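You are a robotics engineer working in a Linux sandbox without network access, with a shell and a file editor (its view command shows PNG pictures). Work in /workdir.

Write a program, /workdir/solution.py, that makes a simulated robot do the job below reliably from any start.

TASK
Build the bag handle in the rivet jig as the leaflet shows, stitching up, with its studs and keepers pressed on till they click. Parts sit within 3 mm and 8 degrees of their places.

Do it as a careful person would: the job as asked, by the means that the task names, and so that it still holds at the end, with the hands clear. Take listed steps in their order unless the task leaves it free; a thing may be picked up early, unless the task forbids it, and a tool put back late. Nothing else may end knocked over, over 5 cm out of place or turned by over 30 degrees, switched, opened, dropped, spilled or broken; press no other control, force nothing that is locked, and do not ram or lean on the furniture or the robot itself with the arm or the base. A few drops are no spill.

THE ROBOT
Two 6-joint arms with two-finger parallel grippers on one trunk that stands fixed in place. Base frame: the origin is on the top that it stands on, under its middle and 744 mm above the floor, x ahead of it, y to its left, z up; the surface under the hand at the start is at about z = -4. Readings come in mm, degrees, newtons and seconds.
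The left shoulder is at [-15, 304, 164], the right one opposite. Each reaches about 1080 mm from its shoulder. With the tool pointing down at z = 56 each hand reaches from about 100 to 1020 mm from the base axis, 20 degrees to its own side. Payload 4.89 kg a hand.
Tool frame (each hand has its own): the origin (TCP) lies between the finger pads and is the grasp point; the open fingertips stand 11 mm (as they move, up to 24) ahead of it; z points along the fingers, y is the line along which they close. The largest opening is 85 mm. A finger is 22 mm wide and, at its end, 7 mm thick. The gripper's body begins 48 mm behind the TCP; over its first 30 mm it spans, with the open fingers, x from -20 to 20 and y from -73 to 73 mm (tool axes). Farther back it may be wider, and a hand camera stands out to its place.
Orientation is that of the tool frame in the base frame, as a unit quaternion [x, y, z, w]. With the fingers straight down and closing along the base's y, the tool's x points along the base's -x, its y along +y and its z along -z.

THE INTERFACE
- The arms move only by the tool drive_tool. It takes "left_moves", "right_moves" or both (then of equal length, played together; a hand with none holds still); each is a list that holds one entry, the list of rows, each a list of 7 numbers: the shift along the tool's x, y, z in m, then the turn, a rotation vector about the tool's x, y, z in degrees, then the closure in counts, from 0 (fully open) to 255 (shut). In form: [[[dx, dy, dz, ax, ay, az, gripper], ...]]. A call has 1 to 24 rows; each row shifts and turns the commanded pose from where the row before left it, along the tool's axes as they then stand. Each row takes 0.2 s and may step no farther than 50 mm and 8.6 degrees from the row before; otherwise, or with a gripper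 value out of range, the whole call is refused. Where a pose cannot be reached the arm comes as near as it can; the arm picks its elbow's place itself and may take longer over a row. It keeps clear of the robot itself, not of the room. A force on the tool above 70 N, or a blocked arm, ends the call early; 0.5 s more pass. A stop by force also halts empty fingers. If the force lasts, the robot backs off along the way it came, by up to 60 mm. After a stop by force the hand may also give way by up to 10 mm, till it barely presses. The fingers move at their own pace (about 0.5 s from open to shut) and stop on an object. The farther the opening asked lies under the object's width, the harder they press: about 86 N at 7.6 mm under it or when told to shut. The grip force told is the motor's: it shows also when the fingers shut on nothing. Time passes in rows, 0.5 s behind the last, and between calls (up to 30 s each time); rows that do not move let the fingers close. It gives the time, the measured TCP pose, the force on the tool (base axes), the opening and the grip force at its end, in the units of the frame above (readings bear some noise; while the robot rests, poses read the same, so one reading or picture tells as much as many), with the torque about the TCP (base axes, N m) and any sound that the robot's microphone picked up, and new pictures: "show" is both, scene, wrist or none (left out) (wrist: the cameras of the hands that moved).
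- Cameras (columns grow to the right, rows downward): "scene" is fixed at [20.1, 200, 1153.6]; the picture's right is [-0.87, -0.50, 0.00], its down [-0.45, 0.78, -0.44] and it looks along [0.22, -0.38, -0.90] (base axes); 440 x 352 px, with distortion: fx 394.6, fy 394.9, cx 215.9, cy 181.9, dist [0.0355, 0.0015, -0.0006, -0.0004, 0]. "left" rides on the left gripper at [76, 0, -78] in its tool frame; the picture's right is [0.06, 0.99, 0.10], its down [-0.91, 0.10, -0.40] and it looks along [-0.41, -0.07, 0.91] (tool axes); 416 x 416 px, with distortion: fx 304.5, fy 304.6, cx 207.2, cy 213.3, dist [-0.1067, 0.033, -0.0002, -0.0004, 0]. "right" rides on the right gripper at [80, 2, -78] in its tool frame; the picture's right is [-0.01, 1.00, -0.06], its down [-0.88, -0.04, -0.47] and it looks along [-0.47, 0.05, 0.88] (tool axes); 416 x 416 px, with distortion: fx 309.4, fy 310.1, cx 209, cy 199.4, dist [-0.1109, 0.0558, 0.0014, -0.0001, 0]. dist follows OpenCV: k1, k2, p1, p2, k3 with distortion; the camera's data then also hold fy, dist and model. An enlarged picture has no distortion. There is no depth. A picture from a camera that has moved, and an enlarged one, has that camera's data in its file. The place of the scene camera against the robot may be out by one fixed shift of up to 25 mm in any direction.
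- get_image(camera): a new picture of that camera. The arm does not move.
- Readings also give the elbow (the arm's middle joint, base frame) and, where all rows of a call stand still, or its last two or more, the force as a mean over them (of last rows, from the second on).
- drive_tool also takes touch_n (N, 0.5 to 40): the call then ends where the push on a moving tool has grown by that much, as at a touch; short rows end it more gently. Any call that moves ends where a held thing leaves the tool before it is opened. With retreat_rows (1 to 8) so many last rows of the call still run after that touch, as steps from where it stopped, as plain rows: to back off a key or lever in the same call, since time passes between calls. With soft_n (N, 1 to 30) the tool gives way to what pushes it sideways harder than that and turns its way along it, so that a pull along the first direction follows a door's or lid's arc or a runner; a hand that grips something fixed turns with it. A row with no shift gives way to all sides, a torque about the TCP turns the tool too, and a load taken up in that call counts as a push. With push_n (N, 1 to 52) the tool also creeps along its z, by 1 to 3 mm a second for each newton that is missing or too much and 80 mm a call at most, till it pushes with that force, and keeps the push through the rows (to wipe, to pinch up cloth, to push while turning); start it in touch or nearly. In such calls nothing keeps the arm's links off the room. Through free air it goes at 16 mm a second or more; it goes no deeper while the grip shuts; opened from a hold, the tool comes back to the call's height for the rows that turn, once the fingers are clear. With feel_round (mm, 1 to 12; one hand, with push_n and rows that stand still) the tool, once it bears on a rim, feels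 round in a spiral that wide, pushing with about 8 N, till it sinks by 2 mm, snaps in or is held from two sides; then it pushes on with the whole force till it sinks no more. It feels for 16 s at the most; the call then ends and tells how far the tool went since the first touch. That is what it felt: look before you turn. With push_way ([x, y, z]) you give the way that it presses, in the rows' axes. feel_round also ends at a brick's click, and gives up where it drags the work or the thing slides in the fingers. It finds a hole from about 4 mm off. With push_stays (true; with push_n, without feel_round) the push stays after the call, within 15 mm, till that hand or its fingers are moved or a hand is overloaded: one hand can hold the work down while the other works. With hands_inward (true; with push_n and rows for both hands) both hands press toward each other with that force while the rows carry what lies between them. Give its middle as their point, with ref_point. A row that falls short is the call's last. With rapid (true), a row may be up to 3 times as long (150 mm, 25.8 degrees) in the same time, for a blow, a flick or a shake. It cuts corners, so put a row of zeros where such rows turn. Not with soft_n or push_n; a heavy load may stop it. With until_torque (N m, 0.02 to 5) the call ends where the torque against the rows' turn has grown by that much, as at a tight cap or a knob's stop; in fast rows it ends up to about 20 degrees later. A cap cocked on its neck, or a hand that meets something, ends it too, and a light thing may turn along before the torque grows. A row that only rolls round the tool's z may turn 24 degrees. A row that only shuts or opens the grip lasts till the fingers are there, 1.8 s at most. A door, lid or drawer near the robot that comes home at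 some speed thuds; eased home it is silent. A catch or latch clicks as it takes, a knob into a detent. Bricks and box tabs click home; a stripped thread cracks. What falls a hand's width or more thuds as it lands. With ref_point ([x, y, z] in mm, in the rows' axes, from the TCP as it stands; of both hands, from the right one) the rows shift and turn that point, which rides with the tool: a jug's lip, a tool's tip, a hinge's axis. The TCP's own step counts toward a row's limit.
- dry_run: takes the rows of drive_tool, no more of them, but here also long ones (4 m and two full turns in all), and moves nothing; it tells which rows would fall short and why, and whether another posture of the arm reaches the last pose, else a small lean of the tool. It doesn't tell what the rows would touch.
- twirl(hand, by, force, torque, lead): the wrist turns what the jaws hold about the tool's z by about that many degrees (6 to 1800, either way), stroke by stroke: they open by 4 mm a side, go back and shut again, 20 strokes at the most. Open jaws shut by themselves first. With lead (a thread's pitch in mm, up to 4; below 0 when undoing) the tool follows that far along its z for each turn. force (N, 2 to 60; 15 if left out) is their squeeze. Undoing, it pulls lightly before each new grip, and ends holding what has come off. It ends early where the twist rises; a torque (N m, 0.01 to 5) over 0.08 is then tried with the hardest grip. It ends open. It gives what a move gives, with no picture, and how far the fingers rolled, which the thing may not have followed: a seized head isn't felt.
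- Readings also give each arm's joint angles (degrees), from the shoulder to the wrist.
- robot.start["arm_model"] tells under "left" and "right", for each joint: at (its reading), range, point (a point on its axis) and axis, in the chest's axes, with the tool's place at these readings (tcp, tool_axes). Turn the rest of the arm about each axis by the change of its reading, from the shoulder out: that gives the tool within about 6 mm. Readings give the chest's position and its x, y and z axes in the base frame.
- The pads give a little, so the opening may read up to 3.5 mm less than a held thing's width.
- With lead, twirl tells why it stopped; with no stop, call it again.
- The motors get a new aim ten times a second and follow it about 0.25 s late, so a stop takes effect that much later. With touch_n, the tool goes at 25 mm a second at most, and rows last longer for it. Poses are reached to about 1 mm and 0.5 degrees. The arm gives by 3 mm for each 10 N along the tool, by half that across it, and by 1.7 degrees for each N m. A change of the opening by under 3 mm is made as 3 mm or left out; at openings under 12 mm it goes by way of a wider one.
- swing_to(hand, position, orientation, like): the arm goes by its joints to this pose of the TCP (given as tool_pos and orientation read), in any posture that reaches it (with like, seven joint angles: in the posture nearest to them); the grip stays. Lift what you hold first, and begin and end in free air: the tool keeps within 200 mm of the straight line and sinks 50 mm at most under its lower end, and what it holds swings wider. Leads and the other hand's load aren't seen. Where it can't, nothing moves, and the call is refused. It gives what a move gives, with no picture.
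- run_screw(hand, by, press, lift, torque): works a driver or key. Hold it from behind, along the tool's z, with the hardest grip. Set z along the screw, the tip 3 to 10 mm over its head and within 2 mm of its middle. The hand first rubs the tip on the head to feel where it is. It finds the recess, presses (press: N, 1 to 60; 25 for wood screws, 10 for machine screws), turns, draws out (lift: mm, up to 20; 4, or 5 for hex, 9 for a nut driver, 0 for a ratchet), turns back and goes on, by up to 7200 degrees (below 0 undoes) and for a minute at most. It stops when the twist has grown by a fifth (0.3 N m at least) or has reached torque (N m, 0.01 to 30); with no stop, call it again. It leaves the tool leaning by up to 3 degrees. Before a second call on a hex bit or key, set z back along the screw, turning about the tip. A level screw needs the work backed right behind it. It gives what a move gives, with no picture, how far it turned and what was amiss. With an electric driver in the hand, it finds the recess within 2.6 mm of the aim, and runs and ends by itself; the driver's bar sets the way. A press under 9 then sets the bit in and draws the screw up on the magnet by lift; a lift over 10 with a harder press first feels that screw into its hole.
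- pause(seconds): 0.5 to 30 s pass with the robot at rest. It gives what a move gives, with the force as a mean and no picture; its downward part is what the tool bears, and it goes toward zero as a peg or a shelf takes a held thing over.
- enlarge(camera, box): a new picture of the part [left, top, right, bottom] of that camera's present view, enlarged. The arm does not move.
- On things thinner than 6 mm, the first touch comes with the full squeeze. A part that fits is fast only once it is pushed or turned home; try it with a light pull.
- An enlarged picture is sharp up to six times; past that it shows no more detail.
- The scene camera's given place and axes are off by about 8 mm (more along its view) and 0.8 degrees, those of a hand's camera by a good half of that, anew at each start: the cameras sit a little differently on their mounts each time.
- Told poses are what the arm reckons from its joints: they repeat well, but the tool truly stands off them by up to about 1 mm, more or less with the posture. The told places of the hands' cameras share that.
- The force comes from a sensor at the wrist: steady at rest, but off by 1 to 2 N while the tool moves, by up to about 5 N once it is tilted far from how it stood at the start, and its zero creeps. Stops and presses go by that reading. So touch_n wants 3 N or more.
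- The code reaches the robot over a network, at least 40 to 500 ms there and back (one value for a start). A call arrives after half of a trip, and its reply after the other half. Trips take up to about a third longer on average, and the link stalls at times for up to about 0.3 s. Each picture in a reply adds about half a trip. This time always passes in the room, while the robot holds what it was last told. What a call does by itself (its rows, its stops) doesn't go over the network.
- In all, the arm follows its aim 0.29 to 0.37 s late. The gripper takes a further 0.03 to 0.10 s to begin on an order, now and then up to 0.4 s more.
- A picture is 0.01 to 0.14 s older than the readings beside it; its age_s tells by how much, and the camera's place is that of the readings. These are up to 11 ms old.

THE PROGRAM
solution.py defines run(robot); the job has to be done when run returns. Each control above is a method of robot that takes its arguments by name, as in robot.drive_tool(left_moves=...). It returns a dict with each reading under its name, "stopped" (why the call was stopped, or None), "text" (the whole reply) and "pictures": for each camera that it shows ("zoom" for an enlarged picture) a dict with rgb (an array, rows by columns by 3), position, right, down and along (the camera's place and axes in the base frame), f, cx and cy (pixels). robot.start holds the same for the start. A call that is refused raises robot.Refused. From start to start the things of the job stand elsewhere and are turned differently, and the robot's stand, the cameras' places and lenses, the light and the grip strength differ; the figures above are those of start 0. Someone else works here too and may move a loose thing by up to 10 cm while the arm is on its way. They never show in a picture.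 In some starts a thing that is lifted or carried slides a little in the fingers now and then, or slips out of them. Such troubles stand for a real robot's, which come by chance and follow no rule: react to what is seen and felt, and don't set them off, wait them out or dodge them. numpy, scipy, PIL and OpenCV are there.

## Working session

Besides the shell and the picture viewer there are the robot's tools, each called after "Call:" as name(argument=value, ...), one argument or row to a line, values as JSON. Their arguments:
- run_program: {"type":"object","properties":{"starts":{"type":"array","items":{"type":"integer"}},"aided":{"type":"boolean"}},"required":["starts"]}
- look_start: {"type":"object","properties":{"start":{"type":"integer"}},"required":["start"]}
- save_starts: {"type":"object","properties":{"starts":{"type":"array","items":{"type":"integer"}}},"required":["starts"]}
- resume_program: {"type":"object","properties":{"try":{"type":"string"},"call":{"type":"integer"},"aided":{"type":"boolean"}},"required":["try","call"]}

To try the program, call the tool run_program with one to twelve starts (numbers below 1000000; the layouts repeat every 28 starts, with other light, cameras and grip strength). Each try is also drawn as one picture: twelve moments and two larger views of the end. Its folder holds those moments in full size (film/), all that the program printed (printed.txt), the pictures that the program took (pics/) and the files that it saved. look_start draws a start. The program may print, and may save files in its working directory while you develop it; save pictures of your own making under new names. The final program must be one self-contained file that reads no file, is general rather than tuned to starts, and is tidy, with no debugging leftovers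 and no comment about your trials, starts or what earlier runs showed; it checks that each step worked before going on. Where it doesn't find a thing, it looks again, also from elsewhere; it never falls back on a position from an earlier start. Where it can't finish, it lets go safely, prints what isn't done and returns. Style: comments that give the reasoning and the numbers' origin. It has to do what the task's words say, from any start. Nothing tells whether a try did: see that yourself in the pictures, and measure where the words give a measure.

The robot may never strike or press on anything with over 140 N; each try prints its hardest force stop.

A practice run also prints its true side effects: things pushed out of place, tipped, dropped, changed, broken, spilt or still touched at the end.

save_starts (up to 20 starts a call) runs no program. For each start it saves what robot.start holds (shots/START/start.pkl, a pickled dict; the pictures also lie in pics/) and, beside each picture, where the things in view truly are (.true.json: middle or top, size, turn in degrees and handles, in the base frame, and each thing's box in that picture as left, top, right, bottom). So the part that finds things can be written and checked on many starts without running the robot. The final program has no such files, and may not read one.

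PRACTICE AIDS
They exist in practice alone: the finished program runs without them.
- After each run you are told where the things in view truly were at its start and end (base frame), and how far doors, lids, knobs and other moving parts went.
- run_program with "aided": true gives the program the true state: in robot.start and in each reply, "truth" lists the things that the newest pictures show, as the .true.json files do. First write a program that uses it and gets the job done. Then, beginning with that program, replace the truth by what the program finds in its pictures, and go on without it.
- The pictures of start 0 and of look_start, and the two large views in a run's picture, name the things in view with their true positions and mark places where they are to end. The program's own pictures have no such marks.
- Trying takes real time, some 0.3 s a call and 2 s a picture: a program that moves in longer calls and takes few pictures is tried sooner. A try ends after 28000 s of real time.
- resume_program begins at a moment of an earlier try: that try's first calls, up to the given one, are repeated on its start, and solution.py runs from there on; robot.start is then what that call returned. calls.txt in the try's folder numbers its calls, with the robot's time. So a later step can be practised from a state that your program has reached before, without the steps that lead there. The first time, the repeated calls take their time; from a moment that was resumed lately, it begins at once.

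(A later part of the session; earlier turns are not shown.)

```bash
cd /workdir && cat src/50_hand.py src/60_cell.py
```

```text
# ---------------------------------------------------------------------------------------------
# Moving a hand
# ---------------------------------------------------------------------------------------------
WIDE_OPEN = 85.0
ROW_SHIFT, ROW_TURN, ROWS_PER_CALL = 45.0, 8.0, 24  # a little under the interface's limits
TRAVEL_FLOOR = 45.0  # above all that lies on the table: the finished handle ends near z = 40
SIDE_WALL = 765.0  # no camera watches the sides, so the arms keep over the table
ROOMY = 36.0  # from this clearance of the ball model on, the robot never refuses a pose
TIGHT = 8.0  # and below this one a pose is not even asked for
OVER_LEAFLET = 335.0  # TCP height that clears the leaflet (at most 290 mm tall) wherever it is
# Where an idle arm waits (swing, reach, wrist height): folded over its foot or, to let the other
# hand at a part beside that foot, drawn up slim with its shoulder turned away.
RESTS = [(25, 300, OVER_LEAFLET + TOOL_LENGTH)] + [(swing, 200, 800) for swing in (0, 80, 120, 155)]


@functools.lru_cache
def gripper_balls(opening):
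    """The gripper's body (first seven balls), fingers, cable plug and camera, in the tool frame."""
    half, tip = opening / 2, fingertip(opening)
    finger = np.array([[0, half + 4, tip - 12, 12], [0, half + 10, tip - 40, 16],
                       [0, 38 + half / 3, -55, 22]])
    return np.vstack([rods(((0, 0, -250), (0, 0, -85), 40, 7)), finger, finger * (1, -1, 1, 1),
                      [[-35, 0, -88, 20], [80, 0, -85, 24]]])


class Hand:
    """One arm with its gripper and camera."""

    def __init__(self, robot, name):
        self.robot, self.name, self.sign = robot, name, 1 if name == "left" else -1
        self.other = None
        self.jig = None
        self.load = np.zeros((0, 4))  # balls round what it holds, in the tool frame
        self.camera_error = np.zeros(6)
        self.asked_opening = WIDE_OPEN
        self.read(robot.start)
        # Convex bodies, each as the equations of its faces. Where the hand starts is no wall.
        self.obstacles = [np.array([[0, -self.sign, 0, max(SIDE_WALL, abs(self.p[1]) + 130)]])]
        self.lens = robot.start["pictures"][name]
        first = Picture(self, self.lens)
        self.camera_place = self.R.T @ (first.told_place - self.p)
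        self.camera_axes = self.R.T @ first.told_axes
        self.rests = [Posture(self.sign, [*rest, 0, 90, 0]) for rest in RESTS]
        for rest in self.rests:
            rest.body = self.body(rest)

    def read(self, reply):
        self.reply = reply
        self.p = np.array(reply[self.name + "_tool_pos"], float)
        self.R = Rotation.from_quat(reply[self.name + "_orientation"]).as_matrix()
        self.force = np.array(reply[self.name + "_contact_force"], float)
        self.opening = reply[self.name + "_width"]
        self.now = self.posture(self.p, self.R)
        self.now.body = self.body(self.now)

    # -- clearance

    def balls(self, posture, opening=None):
        """Balls round the wrist, gripper, camera and load."""
        tool = np.vstack([gripper_balls(round(opening or self.opening)), self.load])
        tool[:, :3] = tool[:, :3] @ posture.R.T + posture.p
        return np.vstack([tool, posture.outer])

    def posture(self, p, R):
        return Posture.of(self.sign, p, R)

    def body(self, posture, opening=None):
        return np.vstack([posture.inner, posture.middle, self.balls(posture, opening)])

    def clearance(self, posture, other, opening=None):
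        """Least distance from itself, the obstacles and the other arm (in a posture, if given)."""
        if not posture.valid:
            return -np.inf
        hand = self.balls(posture, opening)
        arm = np.vstack([hand, posture.middle])
        # The mast and the obstacles are drawn generously, so they need less room.
        gaps = [gap(hand, posture.inner), gap(hand[7:-9], posture.middle), gap(arm, MAST) + 20]
        for faces in self.obstacles:
            outside = (arm[:, :3] @ faces[:, :3].T + faces[:, 3]).max(1)
            gaps.append((outside - arm[:, 3]).min() + 10)
        if other:
            gaps.append(gap(np.vstack([arm, posture.inner]), other.body))
        return min(gaps)

    # -- paths

    def leg(self, start, end):
        """Postures from one set of numbers to another, some 25 mm or 7 degrees apart."""
        change = end - start
        arc = np.radians(change[0]) * np.hypot(max(start[1], end[1]), WRIST_SIDE)
        count = int(max(np.linalg.norm([arc, *change[1:3]]) / 25, np.abs(change[3:]).sum() / 7)) + 1
        return (Posture(self.sign, start + change * (i + 1) / count) for i in range(count))

    def route(self, p, R):
        """Poses that lead to (p, R) through free air, or None: direct, lifted or drawn in."""
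        start, end, other = self.now, self.posture(p, R), self.other.now
        if self.clearance(end, other) < TIGHT:
            return None
        need = min(ROOMY, max(self.clearance(start, other), 0), self.clearance(end, other)) - 3
        floor = min(TRAVEL_FLOOR, self.lowest(start), self.lowest(end)) - 3
        a, b = start.numbers, end.numbers
        top = max(a[2], b[2]) + 20

        def via(numbers, height, reach=None, swing=None):
            return np.r_[swing or numbers[0], reach or numbers[1], height, numbers[3:]]

        def detours():
            yield []
            yield [via((a + b) / 2, top + 20)]
            yield [via(a, top), via(b, top)]
            for height, reach in [*itertools.product((top, 450, 620), (380, 300, 480)), (800, 200)]:
                yield [via((a + b) / 2, height, reach)]
                for swing in (None, (a[0] + b[0]) / 2, -25):  # where the wrist does its turning
                    yield [via(a, height, reach, swing), via(b, height, reach, swing)]
                yield [via(a, height), via(a, height, reach), via(b, height, reach), via(b, height)]

        for detour in detours():
            stops, path = [a, *detour, b], []
            for posture in itertools.chain(*map(self.leg, stops, stops[1:])):
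                if self.clearance(posture, other) < need or self.lowest(posture) < floor:
                    break
                path.append((posture.p, posture.R))
            else:
                return path
        return None

    def lowest(self, posture):
        balls = self.balls(posture)
        return (balls[:, 2] - balls[:, 3]).min()

    def rows(self, poses, shift=ROW_SHIFT, swing=ROW_TURN):
        """The interface's rows from the present pose through the given ones."""
        rows, p, R = [], self.p, self.R
        for index, (next_p, next_R) in enumerate(poses):
            if index + 1 < len(poses) and np.linalg.norm(poses[index + 1][0] - p) < shift \
                    and angle_between(R, poses[index + 1][1]) < swing:
                continue
            spin = Rotation.from_matrix(R.T @ next_R).as_rotvec(degrees=True)
            count = int(max(np.linalg.norm(next_p - p) / shift, np.linalg.norm(spin) / swing)) + 1
            for _ in range(count):
                rows.append((np.r_[R.T @ (next_p - p) / 1000, spin] / count).tolist())
                R = R @ Rotation.from_rotvec(spin / count, degrees=True).as_matrix()
            p = next_p
        return rows

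    def feasible(self, poses, last=()):
        """Whether the robot itself agrees to the poses (thinned to fit one call) and `last`."""
        picks = np.unique(np.linspace(0, len(poses) - 1, 20 - len(last)).round().astype(int))
        rows, p, R = [], self.p, self.R
        for next_p, next_R in [poses[i] for i in picks] + list(last):
            spin = Rotation.from_matrix(R.T @ next_R).as_rotvec(degrees=True)
            rows.append([*map(float, np.r_[R.T @ (next_p - p) / 1000, spin]), 128.0])
            p, R = next_p, next_R
        return "fall short" not in self.robot.dry_run(**{self.name + "_moves": [rows]})["text"]

    # -- moves

    def drive(self, poses, shift=ROW_SHIFT, opening=None, rest=0, **options):
        """Go through the poses, then stand for `rest` rows. Returns why it stopped, or None."""
        if opening is not None:
            self.asked_opening = opening
        counts = float(np.clip(255 * (1 - self.asked_opening / WIDE_OPEN), 0, 255))
        rows = [row + [counts] for row in self.rows(poses, shift) + [[0.0] * 6] * rest]
        for first in range(0, len(rows), ROWS_PER_CALL):
            moves = {self.name + "_moves": [rows[first:first + ROWS_PER_CALL]]}
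            self.read(self.robot.drive_tool(**moves, **options))
            if self.reply["stopped"]:
                break
        return self.reply["stopped"]

    def travel(self, p, R, opening=None, then=()):
        """Go to a pose through free air, if there is a way and the poses `then` can follow."""
        path = self.route(p, R)
        if path is None or not self.feasible(path, then):
            note("  no way", self.name, p, "route" if path is None else "dry run")
            return False
        stopped = self.drive(path, opening=opening, rest=1)
        if stopped or np.linalg.norm(self.p - p) > 8:
            note("travel off", self.name, stopped, self.p - p)
        return not stopped and np.linalg.norm(self.p - p) < 15

    def go_to_any(self, poses, room=ROOMY, opening=None):
        """Go to the first of the poses that has the room and a way to it."""
        return any(self.clearance(self.posture(p, R), self.other.now, opening) >= room
                   and self.travel(p, R, opening) for p, R in poses)

    def park(self, rest=None):
        """Go to a rest; if the other hand is in the way, that one withdraws first."""
        rest, home = rest or self.rests[0], self.other.rests[0]
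        if np.linalg.norm(self.p - rest.p) < 20 or self.go_to_any([(rest.p, rest.R)]):
            return
        if not (self.other.travel(home.p, home.R) and self.travel(rest.p, rest.R)):
            raise Failed(f"the {self.name} arm finds no way to its rest")

    def trouble(self, poses, opening=None):
        """How awkward the poses are (0: not at all), and where the other arm had best be."""
        postures = [self.posture(p, R) for p, R in poses]
        own = min(self.clearance(posture, None, opening) for posture in postures)
        if own < TIGHT:
            return np.inf, None
        body, options = np.vstack([self.body(posture, opening) for posture in postures]), []
        for bother, rest in zip((0, 5, 12, 13, 14, 15), [self.other.now, *self.other.rests]):
            room = min(own, gap(body, rest.body))
            options.append((bother + 2 * max(ROOMY + 4 - room, 0) if room >= TIGHT else np.inf, rest))
            if room >= min(own, ROOMY + 4):
                break
        cost, rest = min(options, key=lambda option: option[0])
        # Keep the wrist's last joint near its middle, and spare it needless turning.
        roll, present = postures[0].numbers[5], self.now.numbers[5]
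        return cost + abs(roll - present) / 40 + abs(roll) / 60 + max(abs(roll) - 150, 0), rest

    def settle(self, p, R, opening=None):
        """Come to a nearby pose exactly: a move ends up to 1 mm off, a small one far less."""
        for _ in range(4):
            self.drive([(p, R)], shift=15, opening=opening, rest=1)
            if np.linalg.norm(self.p - p) < 0.25 and angle_between(self.R, R) < 0.2:
                break
        if _ > 1: note("  settle", _, self.p - p, angle_between(self.R, R))

    def squeeze(self, opening):
        """Move only the fingers."""
        self.drive([], opening=opening, rest=1)

    def feel_down(self, depth, force=3.0, pace=1.5):
        """Sink by up to `depth` until something is touched. Returns whether it was."""
        return bool(self.drive([(self.p - depth * UP, self.R)], shift=pace, touch_n=force))

    def rise(self, height, pace=ROW_SHIFT):
        return self.drive([(self.p + height * UP, self.R)], shift=pace)

    # -- camera

    def preview(self, p=None, R=None):
        """The geometry of the picture that the camera would take from a pose."""
        p, R = self.p if p is None else p, self.R if R is None else R
        right, down, along = (R @ self.camera_axes).T
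        picture = Picture(self, dict(self.lens, position=p + R @ self.camera_place,
                                     right=right, down=down, along=along))
        picture.tool_p, picture.tool_R = p, R
        return picture

    def snap(self):
        return Picture(self, self.robot.get_image(camera=self.name)["pictures"][self.name])

    def zoom(self, points):
        """An enlarged picture of the square round the points, six times at the most."""
        pixels, size = self.preview().project(points), self.lens["rgb"].shape[0]
        low, high = pixels.min(0).clip(0, size), pixels.max(0).clip(0, size)
        side = int(np.clip((high - low).max(), size / 6, size))
        left, top = map(int, ((low + high - side) / 2).clip(0, size - side))
        reply = self.robot.enlarge(camera=self.name, box=[left, top, left + side, top + side])
        return Picture(self, reply["pictures"]["zoom"])

    def camera_at(self, place, R):
        """The TCP position that brings the camera to a place."""
        return np.asarray(place, float) - R @ self.camera_place


# ---------------------------------------------------------------------------------------------
# Getting to know the workplace
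# ---------------------------------------------------------------------------------------------
TOLD_TABLE = -4.0  # the table's height to within 10 mm, until it has been measured
TABLE = np.array([[-20.0, -740.0], [720.0, 680.0]])  # corners of the area to be searched
HOVER = 85.0  # with the TCP this high over a thing, the hand camera looks right at it


def cube(middle, half, height=0.0):
    return middle + corners((-half, half), (-half, half), (0, height))


def in_sight(place, points, balls, spare=8.0):
    """Which of the points can be seen from `place` past the balls."""
    rays = points - place
    length = np.linalg.norm(rays, axis=1, keepdims=True)
    centres = balls[:, :3] - place
    along = (rays / length @ centres.T)
    across = (centres ** 2).sum(1) - along ** 2
    return ~((along > 0) & (along < length) & (across < (balls[:, 3] + spare) ** 2)).any(1)


class Workplace:
    """Both hands and what they have learnt about the leaflet and the jig."""

    def __init__(self, robot):
        self.left, self.right = self.hands = Hand(robot, "left"), Hand(robot, "right")
        self.left.other, self.right.other = self.right, self.left
        self.table, self.scale = TOLD_TABLE, 1.0
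        self.leaflet = self.wall = None

    def table_view(self, picture, z, grain=2.0):
        """A top view of the table, in which the robot and the leaflet count as unseen."""
        frame = picture.on_level(corners(*[(0, len(picture.rgb))] * 2), z)[:, :2].clip(*TABLE)
        low, high = frame.min(0), frame.max(0)
        view = TopView(picture, at_height((low + high) / 2, z), (high - low) / 2 + 10, grain)
        coarse = view.points[::4, ::4]
        free = self.unhidden(picture, coarse.reshape(-1, 3), picture.hand.other.now)
        free = np.kron(free.reshape(coarse.shape[:2]), np.ones((4, 4), bool))
        view.seen &= free[:view.seen.shape[0], :view.seen.shape[1]]
        return view

    def unhidden(self, picture, points, other_arm):
        hand = picture.hand
        own = hand.posture(picture.tool_p, picture.tool_R)
        balls = np.vstack([own.inner, own.middle, other_arm.body, MAST])
        free = picture.shows(points) & (points @ self.wall[:3] + self.wall[3] > 15)
        free[free] = in_sight(picture.pose()[0], points[free], balls)
        screen = np.float32(picture.cover([self.leaflet]) | picture.fingers())
        return free & (picture.sample(screen, picture.project(points)[None])[0] == 0)

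    def read_leaflet(self):
        """Find the leaflet, make it an obstacle and return the long strips from the bottom up."""
        for hand in self.hands:
            hand.rise(max(OVER_LEAFLET - hand.p[2], 0))
        self.right.park()
        hand = self.left
        guesses = corners(range(380, 660, 14), range(-330, 340, 15), range(-21, 22, 7),
                          range(380, 480, 25))
        for y, yaw in ((20, 0), (150, 20), (-100, -20), (20, 0)):
            R = aim(yaw, 24)
            if not hand.go_to_any((hand.camera_at((x, y, 460), R), R) for x in (180, 240, 300)):
                continue
            sheet, fit = match_sheet(keep("leaflet", hand.snap()), self.table, guesses)
            if fit < 0.75:  # a true match correlates with about 0.95
                continue
            self.leaflet = leaflet_corners(sheet, self.table)
            back = heading(sheet[2])
            self.wall = np.array([*-back, back @ self.leaflet[-1]])  # may stand right behind it
            for each in self.hands:
                each.obstacles[1:] = [ConvexHull(self.leaflet).equations, self.wall[None]]
            # Face it squarely, with the fingers swung up out of the way of its top row.
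            place = at_height(sheet, 380) - 250 * back
            hand.go_to_any((hand.camera_at(place, R), R)
                           for R in (aim(sheet[2], tilt) for tilt in (38, 32)))
            picture = keep("sheet", hand.zoom(self.leaflet[:4]))
            sheet, fit = match_sheet(picture, self.table, sheet + corners(*[(-8, 0, 8)] * 2, [0], [0]))
            order = read_order(picture, sheet, self.table) if fit > 0.75 else None
            note("leaflet", sheet, fit, order)
            if order:
                return order
        raise Failed("the leaflet could not be read")

    def find_jig(self):
        """The jig to within about 10 mm, from its blue plate."""
        hand = self.left
        places = [(310, 0), (310, 200), (310, -150), (220, 0), (420, 0)]
        for _ in range(8):
            place = at_height(places.pop(0), 440) if places else None
            if place is None or not hand.go_to_any(
                    (hand.camera_at(place, R), R) for R in (aim(yaw, -22) for yaw in (0, -90, -45))):
                continue
            plate = find_plate(self.table_view(keep("jig", hand.snap()), self.table + PLATE_TOP))
            note("plate", plate)
            if plate and 0.87 < plate.length / PLATE[0] < 1.14 and plate.whole:
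                return Jig([*plate.middle[:2], self.table + BAR_TOP, plate.yaw % 180,
                            plate.length / PLATE[0]])
            if plate and apart(plate.middle, place) > 25:
                places.insert(0, plate.middle)
        raise Failed("the jig was not found")

    def calibrate(self, hand, rough):
        """Find how the hand's camera truly sits, and the jig, from views of the empty pockets.

        Turning the hand about its own axis shows the camera's offset across it, tilting it the
        offset along it, and near and far views its angles.
        """
        hand.other.park()
        hand.jig, sightings = rough, []
        ahead = bearing(rough.middle - ARM_FOOT * (1, hand.sign, 1)) + 15 * hand.sign
        views = [(0, 0, 0, 190), (0, 0, -22, 80), (0, 0, 25, 80), (0, 0, 0, 45),
                 (0, 120, 0, HOVER), (0, 0, 0, HOVER), (0, -120, 0, HOVER),
                 (-100, -30, 0, HOVER), (100, -30, 0, HOVER)]
        spare_views = [(0, 60, 15, 120), (0, -60, -15, 120), (50, 90, 0, 60), (-50, -90, 0, 60)]
        for count, (along, yaw, tilt, distance) in enumerate(views + spare_views, 1):
            target = hand.jig.at(along * hand.sign)
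            turns = [aim(ahead + hand.sign * yaw + more, tilt) for more in (0, -25, 25, -50, 50)]
            if hand.go_to_any(((target - distance * R[:, 2], R) for R in turns), opening=WIDE_OPEN):
                near = POCKETS[np.abs(POCKETS - along * hand.sign) < (130 if count == 1 else 60)]
                picture = keep("calib", hand.zoom(np.vstack([cube(p, 16) for p in hand.jig.at(near)])))
                sightings += find_pockets(picture, hand.jig, 14 if count < 7 else 8)
            if len(sightings) >= 3:
                hand.camera_error, hand.jig, misses = adjust(sightings, rough)
                good = {id(sighting[0]) for sighting, miss in zip(sightings, misses) if miss < 0.6}
                if count >= len(views) and len(good) >= len(views) - 1:
                    break
        else:
            raise Failed(f"the {hand.name} camera could not be calibrated on the jig's pockets")
        note("calib", hand.name, count, len(sightings), hand.camera_error, hand.jig.numbers, round(hand.jig.scale, 4), "miss", np.mean(misses), np.max(misses), "r", np.median(RINGS) / hand.jig.scale)
        self.table, self.scale = hand.jig.table, hand.jig.scale
```

```bash
cd /workdir && cat src/70_find.py src/80_take.py src/90_build.py dev/main_x1.py
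```

```text
# ---------------------------------------------------------------------------------------------
# Keeping track of the loose parts
# ---------------------------------------------------------------------------------------------
REST_HEIGHT = 17.0  # of the rests on which the leather lies, to about 2 mm


class Stock:
    """Where loose parts have been sighted, and which of the table has not been looked at."""

    def __init__(self, place):
        self.place, self.sightings = place, []
        self.cells = corners(*(np.arange(low, high, 30) for low, high in TABLE.T), [place.table])
        self.unseen = np.ones(len(self.cells), bool)
        self.dice = np.random.default_rng(0)

    def scan(self, picture, on_jig=False):
        """Note the parts that a picture shows."""
        place = self.place
        for spot, height, grain in ((spot_leather, 22, 3.0), (spot_metal, 7, 1.5)):
            view = place.table_view(picture, place.table + height, grain)
            view.seen &= ~picture.hand.jig.covers(view.points, 1)
            if view.seen.sum() < 400:
                continue
            for name, middle, yaw, trust in spot(view, place.scale):
                foot = at_height(middle, place.table + REST_HEIGHT * (spot is spot_leather))
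                self.add(Part(name, foot, turn("z", yaw), place.scale, trust))

    def add(self, part):
        twins = [other for other in self.sightings
                 if other.name == part.name and gap(other.balls(), part.balls()) < -3]
        if part.trust > max([other.trust for other in twins] + [0.2]):
            self.sightings = [other for other in self.sightings if other not in twins] + [part]

    def forget(self, part):
        """Strike out whatever was sighted at a part's place."""
        self.sightings = [other for other in self.sightings
                          if flat_gap(other.balls(), part.balls()) > -3]

    def likely(self, name):
        """Sightings of one kind as (trust, part), the likeliest first."""
        leather = [part for part in self.sightings if len(part.kind.holes) and part.trust > 0.6]
        rated = []
        for part in self.sightings:
            if part.name == name:
                # Rails, rings and holes pass for small parts, and a piece of the core for a tab.
                doubtful = any(len(other.kind.holes) > len(part.kind.holes)
                               and flat_gap(other.balls(), part.balls()) < 8 for other in leather)
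                rated.append((part.trust * (0.5 if doubtful else 1), part))
        return sorted(rated, key=lambda pair: -pair[0])

    def look_further(self, least_gain):
        """Take the picture that shows most of the unseen table. Returns whether there was one."""
        place, cells = self.place, self.cells[self.unseen]
        worth = np.exp(-((cells[:, 0] - 300) / 350) ** 2 - ((cells[:, 1] + 50) / 650) ** 2)
        views = []
        for cell in self.dice.choice(cells, 90, p=worth / worth.sum()):
            for hand in place.hands:
                R = aim(self.dice.uniform(-180, 180), self.dice.uniform(-22, 5))
                p = hand.camera_at(cell - self.dice.uniform(370, 440) * R @ hand.camera_axes[:, 2], R)
                rest = hand.other.rests[0]
                if hand.clearance(hand.posture(p, R), rest) > ROOMY and p[0] > 100 and abs(p[1]) < 600:
                    shown = place.unhidden(hand.preview(p, R), cells, rest)
                    busy = np.linalg.norm(hand.other.p - rest.p) < 20
                    views.append((worth[shown].sum() * (1.5 if busy else 1), hand, rest, p, R))
        for gain, hand, rest, p, R in sorted(views, key=lambda view: -view[0])[:6]:
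            if gain < least_gain:
                break
            hand.other.park(rest)
            if hand.travel(p, R, WIDE_OPEN):
                picture = keep("survey", hand.snap())
                self.scan(picture)
                # A part at the edge of the view may be missed, so only count what lies well inside.
                self.unseen &= ~np.all([place.unhidden(picture, self.cells + shift, hand.other.now)
                                        for shift in corners((-14, 14), (-14, 14), [0])], 0)
                note("view", hand.name, p, round(gain), self.unseen.sum())
                return True
        return False

    def survey(self, wanted):
        """Look round until the wanted numbers of parts have been sighted well."""
        for _ in range(12):
            if all(sum(trust > 0.7 for trust, _ in self.likely(name)) >= count
                   for name, count in wanted.items()) or not self.look_further(15):
                break

    def best(self, name):
        """The likeliest sighting of a kind; the poorer it is, the sooner it looks on instead."""
        for _ in range(40):
            trust, part = (self.likely(name) + [(0, None)])[0]
            if trust > 0.4:
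                return part
            if not self.look_further(3):
                if part:
                    return part
                self.unseen[:] = True
        raise Failed(f"no {name} was found")

    def neighbours(self, part):
        """Balls round the things that the fingers must miss when they take the part."""
        others = [other.balls() for name in KINDS for trust, other in self.likely(name)
                  if trust > 0.5 and flat_gap(other.balls(), part.balls()) > -3]
        return np.vstack([self.place.left.jig.balls(), *others])


# ---------------------------------------------------------------------------------------------
# Picking up
# ---------------------------------------------------------------------------------------------
Grasp = collections.namedtuple("Grasp", "hand grip yaw tilt")
APPROACH = 55.0  # the hand waits this far back from a grasp while it looks at the part
FINGER_ROOM = 12.0  # the fingers come down this much wider than the part


def grasp_pose(part, grasp):
    """The tool pose that brings the lowest bit of the pads to the grip's place on the part."""
    R = aim(grasp.yaw + (0 if part.kind.round else part.yaw), grasp.tilt)
    lowward = -np.sign(R[2, 0]) * R[:, 0]
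    share = min(abs(grasp.tilt) / 45, 0.7)  # tilted pads hold with their lower corner
    tips = (part.at((grasp.grip.x, 0, grasp.grip.z)) - 11 * share * lowward
            - 11 * (1 - share) * lowward[2] * UP)
    return tips - fingertip(grasp.grip.width * part.scale) * R[:, 2], R


def finger_balls(p, R, opening):
    half = opening / 2 + 4
    tips = corners((-8, -3, 3, 8), (-half, half), [fingertip(opening) - 4])
    return np.c_[tips @ R.T + p, np.full(len(tips), 4)]


def grasps(hands, part, neighbours):
    """Yields ways to take the part, the easiest first, each with where the other arm should be."""
    found = []
    per_degree = 3 if len(part.kind.holes) > 1 else 1  # a strip could pivot in a corner grip
    for lean in range(0, 41, 8):
        for hand, grip, tilt in itertools.product(hands, part.kind.grips, {lean, -lean}):
            opening = grip.width * part.scale + FINGER_ROOM
            for yaw in grip.yaws:
                grasp = Grasp(hand, grip, yaw, tilt)
                p, R = grasp_pose(part, grasp)
                cost, rest = hand.trouble([(p, R), (p - APPROACH * R[:, 2], R)], opening)
                if cost < np.inf:
                    crowding = max(5 - flat_gap(finger_balls(p, R, opening), neighbours), 0)
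                    found.append((cost + per_degree * lean + grip.bother + 6 * crowding, grasp, rest))
        found.sort(key=lambda option: option[0])
        while found and (lean == 40 or found[0][0] < per_degree * (lean + 8)):
            yield found.pop(0)[1:]


def inspect(hand, part, rough):
    """The part as a close-up shows it, lying flat within some millimetres of where expected."""
    view = Edges(keep("hover", hand.zoom(part.box(10)), part=(part.name, part.p, part.R, part.scale)), part.p)
    strip = len(part.kind.holes) > 1
    turns = [0] if part.kind.round else np.arange(-3, 3.1) if strip else range(-15, 16, 3)
    found = view.search(part, part.R.T[:2], (45, 6) if strip and rough else (9, 9),
                        [turn("z", angle) for angle in turns])
    height = 3 if len(part.kind.holes) else 0.3
    found = refine([view], found, found, part.R, (9, 9, height, 0.05, 0.05, 0.05 if part.kind.round else 9))
    LOG[-1]["fit"] = (found.name, found.p, found.R, found.scale, found.trust)
    note("inspect", len(LOG) - 1, part.name, found.p, found.p - part.p, wrap(found.yaw - part.yaw), "trust", found.trust)
    return found


def look_in_hand(hand, held):
    """The held part (tool frame) as a picture shows it: it may have slid or pivoted in the pads."""
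    part = held.moved(hand.p, hand.R)
    view = Edges(keep("held", hand.zoom(part.box(5)), part=(part.name, part.p, part.R, part.scale)), part.p)
    found = refine([view], part, part, hand.R, (1, 1, 0.5, 0.3, 1.5, 0.05 if part.kind.round else 0.5))
    LOG[-1]["fit"] = (found.name, found.p, found.R, found.scale, found.trust)
    found = found.seen_from(hand.p, hand.R)
    note("held", len(LOG) - 1, found.p, found.p - held.p, Rotation.from_matrix(found.R @ held.R.T).as_rotvec(degrees=True), "trust", found.trust, "w", hand.opening)
    return found


class Picker:
    def __init__(self, place, stock):
        self.place, self.stock = place, stock

    def hover(self, part):
        """Bring a hand over the part, ready to take it. Returns the grasp, or None."""
        ways = grasps(self.place.hands, part, self.stock.neighbours(part))
        for grasp, rest in itertools.islice(ways, 60):
            p, R = grasp_pose(part, grasp)
            grasp.hand.other.park(rest)
            opening = max(grasp.grip.width * part.scale + FINGER_ROOM, 34)
            if grasp.hand.travel(p - APPROACH * R[:, 2], R, opening, then=[(p, R)]):
                note("hover", part.name, part.p, grasp.hand.name, grasp.grip.x, grasp.grip.width, grasp[2:], "t", grasp.hand.reply["t"])
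                return grasp
        return None

    def grip(self, part, grasp):
        """Close on the part and lift it. Returns it in the tool frame, or None."""
        hand, width = grasp.hand, grasp.grip.width * part.scale
        p, R = grasp_pose(part, grasp)
        hand.settle(p - 18 * R[:, 2], R, width + FINGER_ROOM)
        if hand.drive([(p, R)], shift=5, touch_n=8):
            note("  bumped", hand.p - p, hand.force)
            hand.drive([(p - APPROACH * R[:, 2], R)], shift=20)
            return None
        hand.squeeze(max(width - 3, 0))
        held = part.seen_from(hand.p, hand.R)
        note("  grip", hand.p - p, "w", hand.opening - width, hand.reply[hand.name + "_grip_force"], hand.force, held.p)
        held.p[1] = 0
        hand.drive([(hand.p + 8 * UP, R)], shift=4)
        hand.load = held.balls()
        hand.drive([(p + 12 * UP - APPROACH * R[:, 2], R)], shift=20)
        return held

    def take(self, name):
        """Pick up a part of this kind. Returns the hand and the part in its tool frame."""
        for _ in range(12):
            part = self.stock.best(name)
            self.stock.sightings.remove(part)
            grasp = self.hover(part)
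            if grasp is None:
                continue
            seen = inspect(grasp.hand, part, True)
            if seen.trust < 0.55:
                continue
            self.stock.forget(seen)
            held = self.grip(seen, grasp)
            if held:
                return grasp, look_in_hand(grasp.hand, held)
        raise Failed(f"no {name} could be picked up")


# ---------------------------------------------------------------------------------------------
# Building
# ---------------------------------------------------------------------------------------------
KIT = {"post": 5, "beige": 1, "black": 1, "core": 1, "tab": 2, "stud": 5, "keeper": 2}
Seat = collections.namedtuple("Seat", "name along up yaws")


def seats(bottom, top):
    return ([Seat("post", x, -2.4, ANY_YAW) for x in POCKETS]
            + [Seat(bottom, 0, 0, (0, 180)), Seat("core", 0, LEATHER, (0, 180)),
               Seat("tab", POCKETS[0], LEATHER, [180]), Seat("tab", POCKETS[4], LEATHER, [0]),
               Seat(top, 0, 2 * LEATHER, (0, 180))]
            + [Seat("stud", x, 3 * LEATHER, ANY_YAW) for x in POCKETS]
            + [Seat("keeper", x, 3 * LEATHER - 9, (0, 180)) for x in (-87.5, 87.5)])


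def seat_pose(jig, seat, yaw, held):
    R = turn("z", jig.yaw + yaw) @ held.R.T
    return jig.at(seat.along, 0, seat.up) - R @ held.p, R


def carry(hand, held, seat):
    options = []
    over = hand.jig.middle[2] + 32 - hand.jig.at(0, 0, seat.up)[2]
    for yaw in seat.yaws:
        p, R = seat_pose(hand.jig, seat, yaw, held)
        cost, rest = hand.trouble([(p, R), (p + over * UP, R)])
        cost += 6 * max(2 - gap(finger_balls(p, R, hand.opening + 8), hand.jig.guides() + (0, 0, 5, 0)), 0)
        options.append((cost, yaw, rest, p, R))
    for cost, yaw, rest, p, R in sorted(options, key=lambda option: option[0]):
        if cost < np.inf:
            hand.other.park(rest)
            if hand.travel(p + over * UP, R, then=[(p, R)]):
                return yaw
    raise Failed("no way to the jig")


def sound(hand):
    return [l for l in hand.reply['text'].split('\n') if 'sound' in l or 'click' in l or 'thud' in l]

def run(robot):
    global QUIET
    QUIET = True
    W = Workplace(robot)
    try:
        order = W.read_leaflet(); rough = W.find_jig()
        for h in W.hands:
            W.calibrate(h, rough); rough = h.jig
        S = Stock(W); S.survey(KIT); K = Picker(W, S)
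        for seat in seats(*order):
            g, held = K.take(seat.name); h = g.hand
            yaw = carry(h, held, seat)
            held = look_in_hand(h, held)
            p, R = seat_pose(h.jig, seat, yaw, held)
            clear = {'post': 6, 'keeper': 12}.get(seat.name, (20 - seat.up) * W.scale)
            h.settle(p + clear * UP, R); f0 = h.force
            st = h.drive([(p - 1.5 * UP, R)], shift=1.5, touch_n=8)
            note('PLACE', seat.name, h.p - p, h.force - f0, bool(st), sound(h))
            if seat.name in ('stud', 'keeper') and seat.along > 0:
                h.squeeze(0)
                for k in range(12):
                    h.drive([(h.p - 2 * UP, h.R)], shift=1)
                    note('   push', h.p - p, h.force - f0, sound(h))
                    if sound(h) or h.force[2] > 52: break
                note(h.reply['text'])
            keep('placed', h.zoom(held.moved(h.p, h.R).box(10)))
            h.squeeze(max(g.grip.width * W.scale + 8, 14)); h.load = np.zeros((0, 4))
            h.rise(20, 7)
            if seat.name in ('stud', 'keeper') and seat.along <= 0:
                R2 = aim(bearing(-R[:, 0])); top = h.jig.at(seat.along, 0, seat.up + held.bounds()[1][2]) + 23.9 * UP
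                h.drive([(top + 10 * UP, R2)]); keep('before', h.zoom(held.moved(p, R).box(10)))
                h.squeeze(0); h.feel_down(12, 5)
                for k in range(12):
                    note('   press', h.p - top, h.force - f0, sound(h), h.opening)
                    if sound(h) or h.force[2] > 52: break
                    h.drive([(h.p - 2 * UP, h.R)], shift=1)
                h.rise(25, 10)
            h.drive([(p + 45 * UP, R)], opening=45)
            keep('after', h.zoom(held.moved(p, R).box(10)))
    finally:
        pickle.dump(LOG, open('log.pkl', 'wb')); open('notes.txt', 'w').write('\n'.join(NOTES) + '\n')
```

```bash
cd /workdir && cat dev/common.py dev/ed.py dev/show.py dev/mk.sh; ls runs | tail -30; cat runs/015_start0/printed.txt | tail -40
```

```text
import pickle,glob,re,json,os,sys,time
for f in sorted(glob.glob('/workdir/src/*.py')): exec(compile(open(f).read(),f,'exec'))
np.set_printoptions(precision=2,suppress=True,linewidth=200)
class FakeHand:
    def __init__(s,e): s.p,s.R,s.opening=e['p'],e['R'],e['opening']; s.camera_error=np.array(e.get('error',np.zeros(6))); s.name=e['hand']; s.sign=1 if s.name=='left' else -1
def pic_of(e): return Picture(FakeHand(e),e['data'])
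def surveys(pat='runs/009_*'):
    for f in sorted(glob.glob('/workdir/'+pat+'/**/survey.pkl',recursive=True)):
        log,truth=pickle.load(open(f,'rb')); yield int(re.search(r'start(\d+)',f)[1]),log,truth
def tile(ims,cols,out='/workdir/out/a.png',labels=None):
    ims=[np.ascontiguousarray(np.uint8(np.clip(i if i.ndim==3 else np.dstack([i]*3),0,255))[:,:,::-1]) for i in ims]
    h=max(i.shape[0] for i in ims); w=max(i.shape[1] for i in ims)
    ims=[cv2.copyMakeBorder(i,0,h-i.shape[0]+1,0,w-i.shape[1]+1,cv2.BORDER_CONSTANT) for i in ims]
    if labels:
        for i,l in zip(ims,labels): cv2.putText(i,str(l),(2,11),0,0.38,(0,255,255),1)
    while len(ims)%cols: ims.append(ims[0]*0)
    cv2.imwrite(out,np.vstack([np.hstack(ims[i:i+cols]) for i in range(0,len(ims),cols)]))
_T={}
def truth_of(s):
    if not _T:
        def add(k,t):
            L=_T.setdefault(k%28,[])
            if not any(o['name']==t['name'] and apart(o['centre'],t['centre'])<4 for o in L): L.append(t)
        for k in os.listdir('/workdir/shots'):
            for t in json.load(open(f'/workdir/shots/{k}/pics/000_scene.true.json'))['things']: add(int(k),t)
        for k,log,tr in surveys('runs/*'):
            for t in tr: add(k,t)
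    return _T[s%28]
def logs(pat):
    for f in sorted(glob.glob('/workdir/runs/'+pat+'/log.pkl')): yield f.split('/')[-2],pickle.load(open(f,'rb'))
def draw(E,part,size=300,col=(0,255,0)):
    P=E.picture; k=size/416; im=cv2.resize(P.rgb,(size,size),interpolation=cv2.INTER_AREA if k<1 else cv2.INTER_CUBIC)
    im=np.uint8(255*(im/255.)**0.7)
    pts,n=E.outline(part)
    for u,v in np.int32(np.round((P.project(part.at(pts))+.5)*k-.5)).clip(0,size-1): im[v,u]=col
    return im
def sub(f,a,b):
    f='/workdir/src/'+f; s=open(f).read(); assert s.count(a)==1,(f,a,s.count(a)); open(f,'w').write(s.replace(a,b))
def cut(f,a,b,new):
    f='/workdir/src/'+f; s=open(f).read(); assert s.count(a)==1,(f,a,s.count(a)); i=s.index(a); j=s.index(b,i) if b else len(s); open(f,'w').write(s[:i]+new+s[j:])
exec(open('/workdir/dev/common.py').read())
(s,log),=logs(sys.argv[1]); size=int(sys.argv[2]); ims=[];lab=[]
for i in map(int,sys.argv[3:]):
    e=log[i]; P=pic_of(e)
    if 'fit' in e: f=Part(*e['fit']); ims.append(draw(Edges(P,f.p),f,size))
    else: ims.append(np.uint8(255*(cv2.resize(P.rgb,(size,size),interpolation=cv2.INTER_AREA)/255.)**.7))
    lab.append(f"{i} {e['tag']}")
tile(ims,min(len(ims),1600//size),labels=lab)
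#!/bin/bash
# mk.sh main.py : build solution.py from the parts plus a main
cd /workdir; cat src/*.py $1 > solution.py; python3 -m py_compile solution.py
006_start0
007_start0
008_start26
008_start6
009_start100
009_start101
009_start102
009_start103
009_start104
009_start105
009_start106
009_start107
009_start108
009_start109
009_start110
009_start111
010_start0
010_start2
010_start7
011_start0
012_start18
012_start2
012_start7
013_start26
014_start11
014_start26
014_start7
015_start0
016_start9
017_start15
Traceback (most recent call last):
  File "solution.py", line 1458, in run
    g, held = K.take(seat.name); h = g.hand
              ~~~~~~^^^^^^^^^^^
  File "solution.py", line 1405, in take
    raise Failed(f"no {name} could be picked up")
<run_path>.Failed: no stud could be picked up
```

View /workdir/runs/015_start0/film.png

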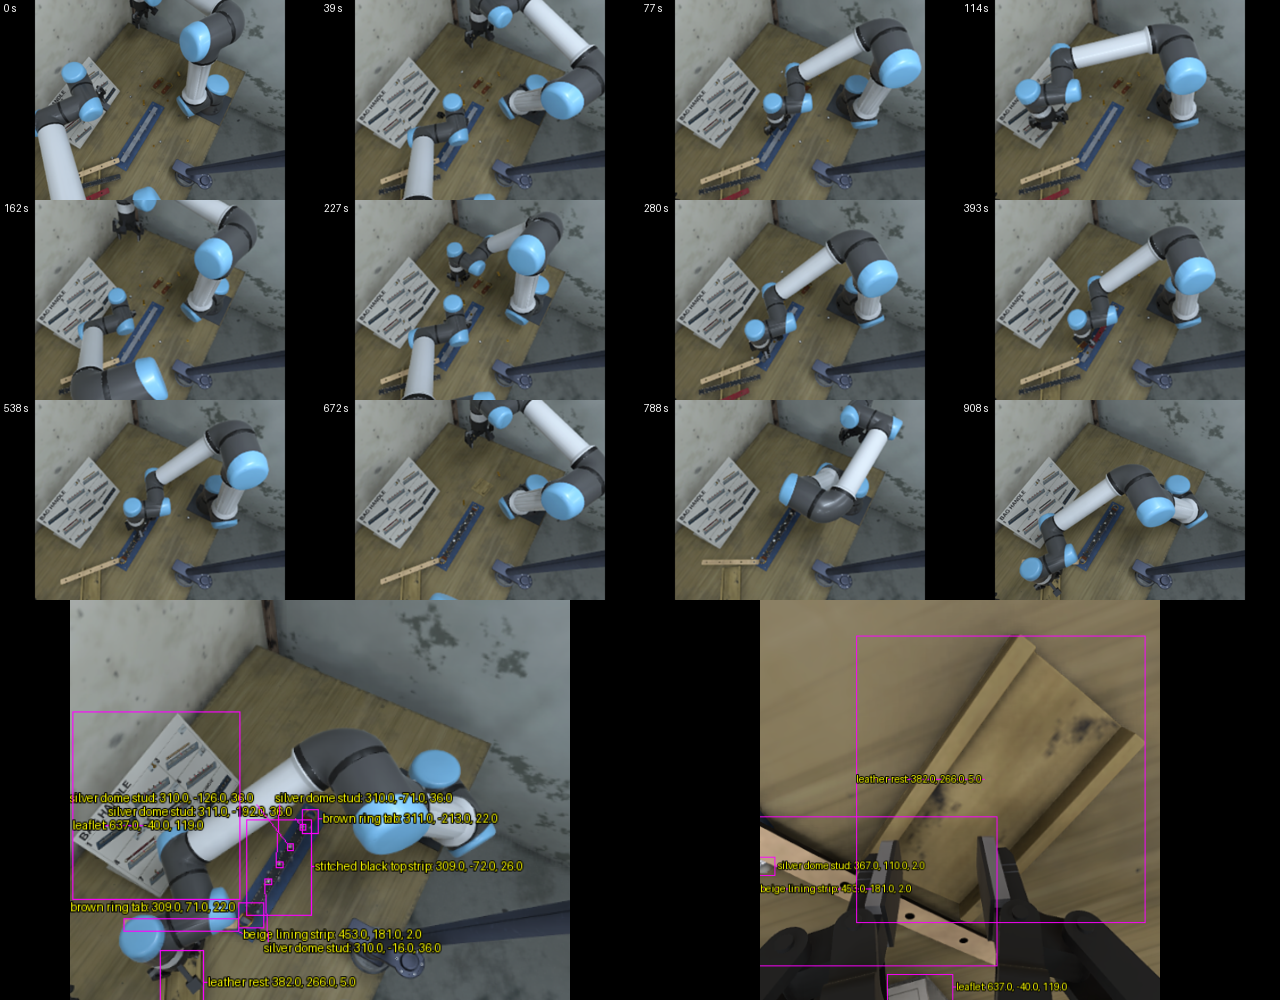

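```bash
cd /workdir && ls runs/015_start0; sed -n 1,5p runs/015_start0/calls.txt | cut -c1-250; grep -n -i -E "left the|slip|heard|sound|click|thud" -r runs/015_start0/calls.txt | head; grep -n -A8 "hover beige" runs/015_start0/notes.txt; grep -n -B3 -A28 "^t:" runs/015_start0/notes.txt | head -50 | cut -c1-200; grep -E "^held" runs/015_start0/notes.txt | head -4
```

```text
calls.txt
film
film.png
log.pkl
notes.txt
pics
printed.txt
solution.py
1 1.1 s drive_tool
2 2.1 s drive_tool
3 2.2 s dry_run
4 4.9 s drive_tool
5 4.9 s dry_run
52:hover beige [419.   214.44  14.87] right 0 25 (0, 0) t 282.4
53-inspect 52 beige [420.15 214.03  15.67] [ 1.15 -0.41  0.8 ] 1.14 trust 1.0
54-  settle 3 [ 0.15 -0.23 -0.4 ] 0.22
55-  grip [0.55 0.17 0.8 ] w 0.14 23.3 [-0.1 -0.1  0.7] [ 0.48  0.31 23.33]
56-held 53 [ 0.41  0.23 23.26] [-0.07  0.23 -0.08] [ 0.   -0.83 -0.02] trust 0.11 w 21.8
57-held 54 [ 0.39  0.32 23.28] [-0.02  0.09  0.02] [0.   0.17 0.23] trust 0.12 w 21.8
58-  settle 3 [ 0.16 -0.54 -0.97] 0.28
59-PLACE beige [0.06 1.06 0.65] [0.  0.1 0.8] True []
60-hover core [347.   316.44  14.87] left 0 25 (0, 0) t 310.3
170-   push [-0.28  0.26  2.78] [-8.1  8.5 43.1] []
171-   push [-0.28  0.26  2.78] [-9.   9.8 48.1] []
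172-   push [-0.28  0.26  2.78] [-9.6 10.8 53. ] []
173:t: 637.9
174-left_tool_pos: [310.0, -15.3, 57.4]
175-left_orientation: [0.393, 0.92, -0.004, -0.003]
176-left_contact_force: [-9.9, 10.8, 52.8]
177-left_ft_torque: [0.36, 0.32, 0.0]
178-left_width: 15.2
179-left_grip_force: 75.7
180-left_joint angles: [44.4, 14.4, 0.0, 120.4, 134.6, 89.5, -1.9]
181-left_elbow: [130.9, 341.0, 576.0]
182-right_tool_pos: [75.5, -658.8, 558.9]
183-right_orientation: [0.867, 0.499, -0.002, 0.0]
184-right_contact_force: [0.4, -0.2, -0.5]
185-right_ft_torque: [0.05, 0.07, -0.01]
186-right_width: 85.0
187-right_grip_force: 0.1
188-right_joint angles: [-120.1, -27.5, 0.0, 76.0, 48.8, 90.1, 0.1]
189-right_elbow: [165.1, -253.9, 541.0]
190-left joints allow a turn about the tool's z of: [170.0, -170.0]
191-chest position: [-0.3, -0.1, 163.9]
192-chest axes: [[1.0, 0.0, 0.0005], [0.0, 1.0, 0.0], [-0.0005, 0.0, 1.0]]
193-view left [152.92 590.7  310.96] 14 270
194-view left [530.59 119.13 331.3 ] 11 260
195-hover stud [368.16 109.86  -2.13] left 0 15 (340, 16) t 678.2
196-inspect 104 stud [365.72 110.37  -2.15] [-2.44  0.51 -0.02] -0.0 trust 0.47
197-view left [117.07 -35.73 303.41] 16 241
198-view left [422.4  586.04 320.66] 8 218
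199-hover stud [566.31 681.81  -2.13] left 0 15 (60, 16) t 696.5
200-inspect 107 stud [557.08 679.13  -2.12] [-9.23 -2.68  0.01] 0.0 trust 0.09
201-view left [596.21 183.09 315.3 ] 6 218
held 28 [ 0.47  0.   33.45] [0. 0. 0.] [ 0. -0.  0.] trust 0.0 w 5.9
held 29 [ 0.47  0.   33.45] [-0.  0.  0.] [0. 0. 0.] trust 0.0 w 5.9
held 33 [ 0.51  0.18 33.8 ] [-0.24  0.18  0.02] [-0.   -0.38  0.  ] trust 0.0 w 5.9
held 34 [ 0.51  0.18 33.8 ] [ 0. -0.  0.] [ 0. -0. -0.] trust 0.0 w 5.9
```

```bash
cd /workdir && python3 dev/show.py 015_start0 300 27 28 30 31 52 && python3 - <<'E'
import json,glob,collections
c=collections.Counter()
t=json.load(open('/workdir/shots/3/pics/000_scene.true.json'))
for x in t['things'][:3]: print(x)
for f in glob.glob('/workdir/shots/*/pics/000_scene.true.json'):
    for x in json.load(open(f))['things']:
        c[(x['name'],tuple(sorted(x)))]+=1
for k,v in c.items(): print(k,v)
E
```

```text
{'name': 'beige lining strip', 'centre': [247.0, 255.0, 19.0], 'size': [293.0, 25.0, 4.0], 'yaw': -177.0, 'tilt': 0, 'foot_top_z': [18.0, 21.0], 'box': [161, 171, 168, 232]}
{'name': 'red core strip', 'centre': [248.0, 372.0, 19.0], 'size': [182.0, 25.0, 4.0], 'yaw': -178.0, 'tilt': 0, 'foot_top_z': [18.0, 21.0], 'box': [139, 185, 143, 210]}
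{'name': 'stitched black top strip', 'centre': [239.0, 312.0, 19.0], 'size': [293.0, 25.0, 4.0], 'yaw': -169.0, 'tilt': 0, 'foot_top_z': [18.0, 21.0], 'box': [147, 175, 157, 234]}
('beige lining strip', ('box', 'centre', 'foot_top_z', 'name', 'size', 'tilt', 'yaw')) 48
('red core strip', ('box', 'centre', 'foot_top_z', 'name', 'size', 'tilt', 'yaw')) 45
('stitched black top strip', ('box', 'centre', 'foot_top_z', 'name', 'size', 'tilt', 'yaw')) 48
('brown ring tab', ('box', 'centre', 'foot_top_z', 'name', 'size', 'tilt', 'yaw')) 88
('brass rivet post', ('centre', 'foot_top_z', 'name', 'size', 'tilt', 'yaw')) 54
('brass keeper', ('centre', 'foot_top_z', 'name', 'size', 'tilt', 'yaw')) 8
('silver dome stud', ('centre', 'foot_top_z', 'name', 'size', 'tilt', 'yaw')) 41
('brass rivet post', ('box', 'centre', 'foot_top_z', 'name', 'size', 'tilt', 'yaw')) 88
('brass keeper', ('box', 'centre', 'foot_top_z', 'name', 'size', 'tilt', 'yaw')) 80
('silver dome stud', ('box', 'centre', 'foot_top_z', 'name', 'size', 'tilt', 'yaw')) 134
('leaflet', ('box', 'centre', 'foot_top_z', 'name', 'size', 'tilt', 'yaw')) 32
('tab rest', ('box', 'centre', 'foot_top_z', 'name', 'size', 'tilt', 'yaw')) 8
('red core strip', ('centre', 'foot_top_z', 'name', 'size', 'tilt', 'yaw')) 2
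('leather rest', ('box', 'centre', 'foot_top_z', 'name', 'size', 'tilt', 'yaw')) 7
('brown ring tab', ('centre', 'foot_top_z', 'name', 'size', 'tilt', 'yaw')) 5
('tab rest', ('centre', 'foot_top_z', 'name', 'size', 'tilt', 'yaw')) 1
```

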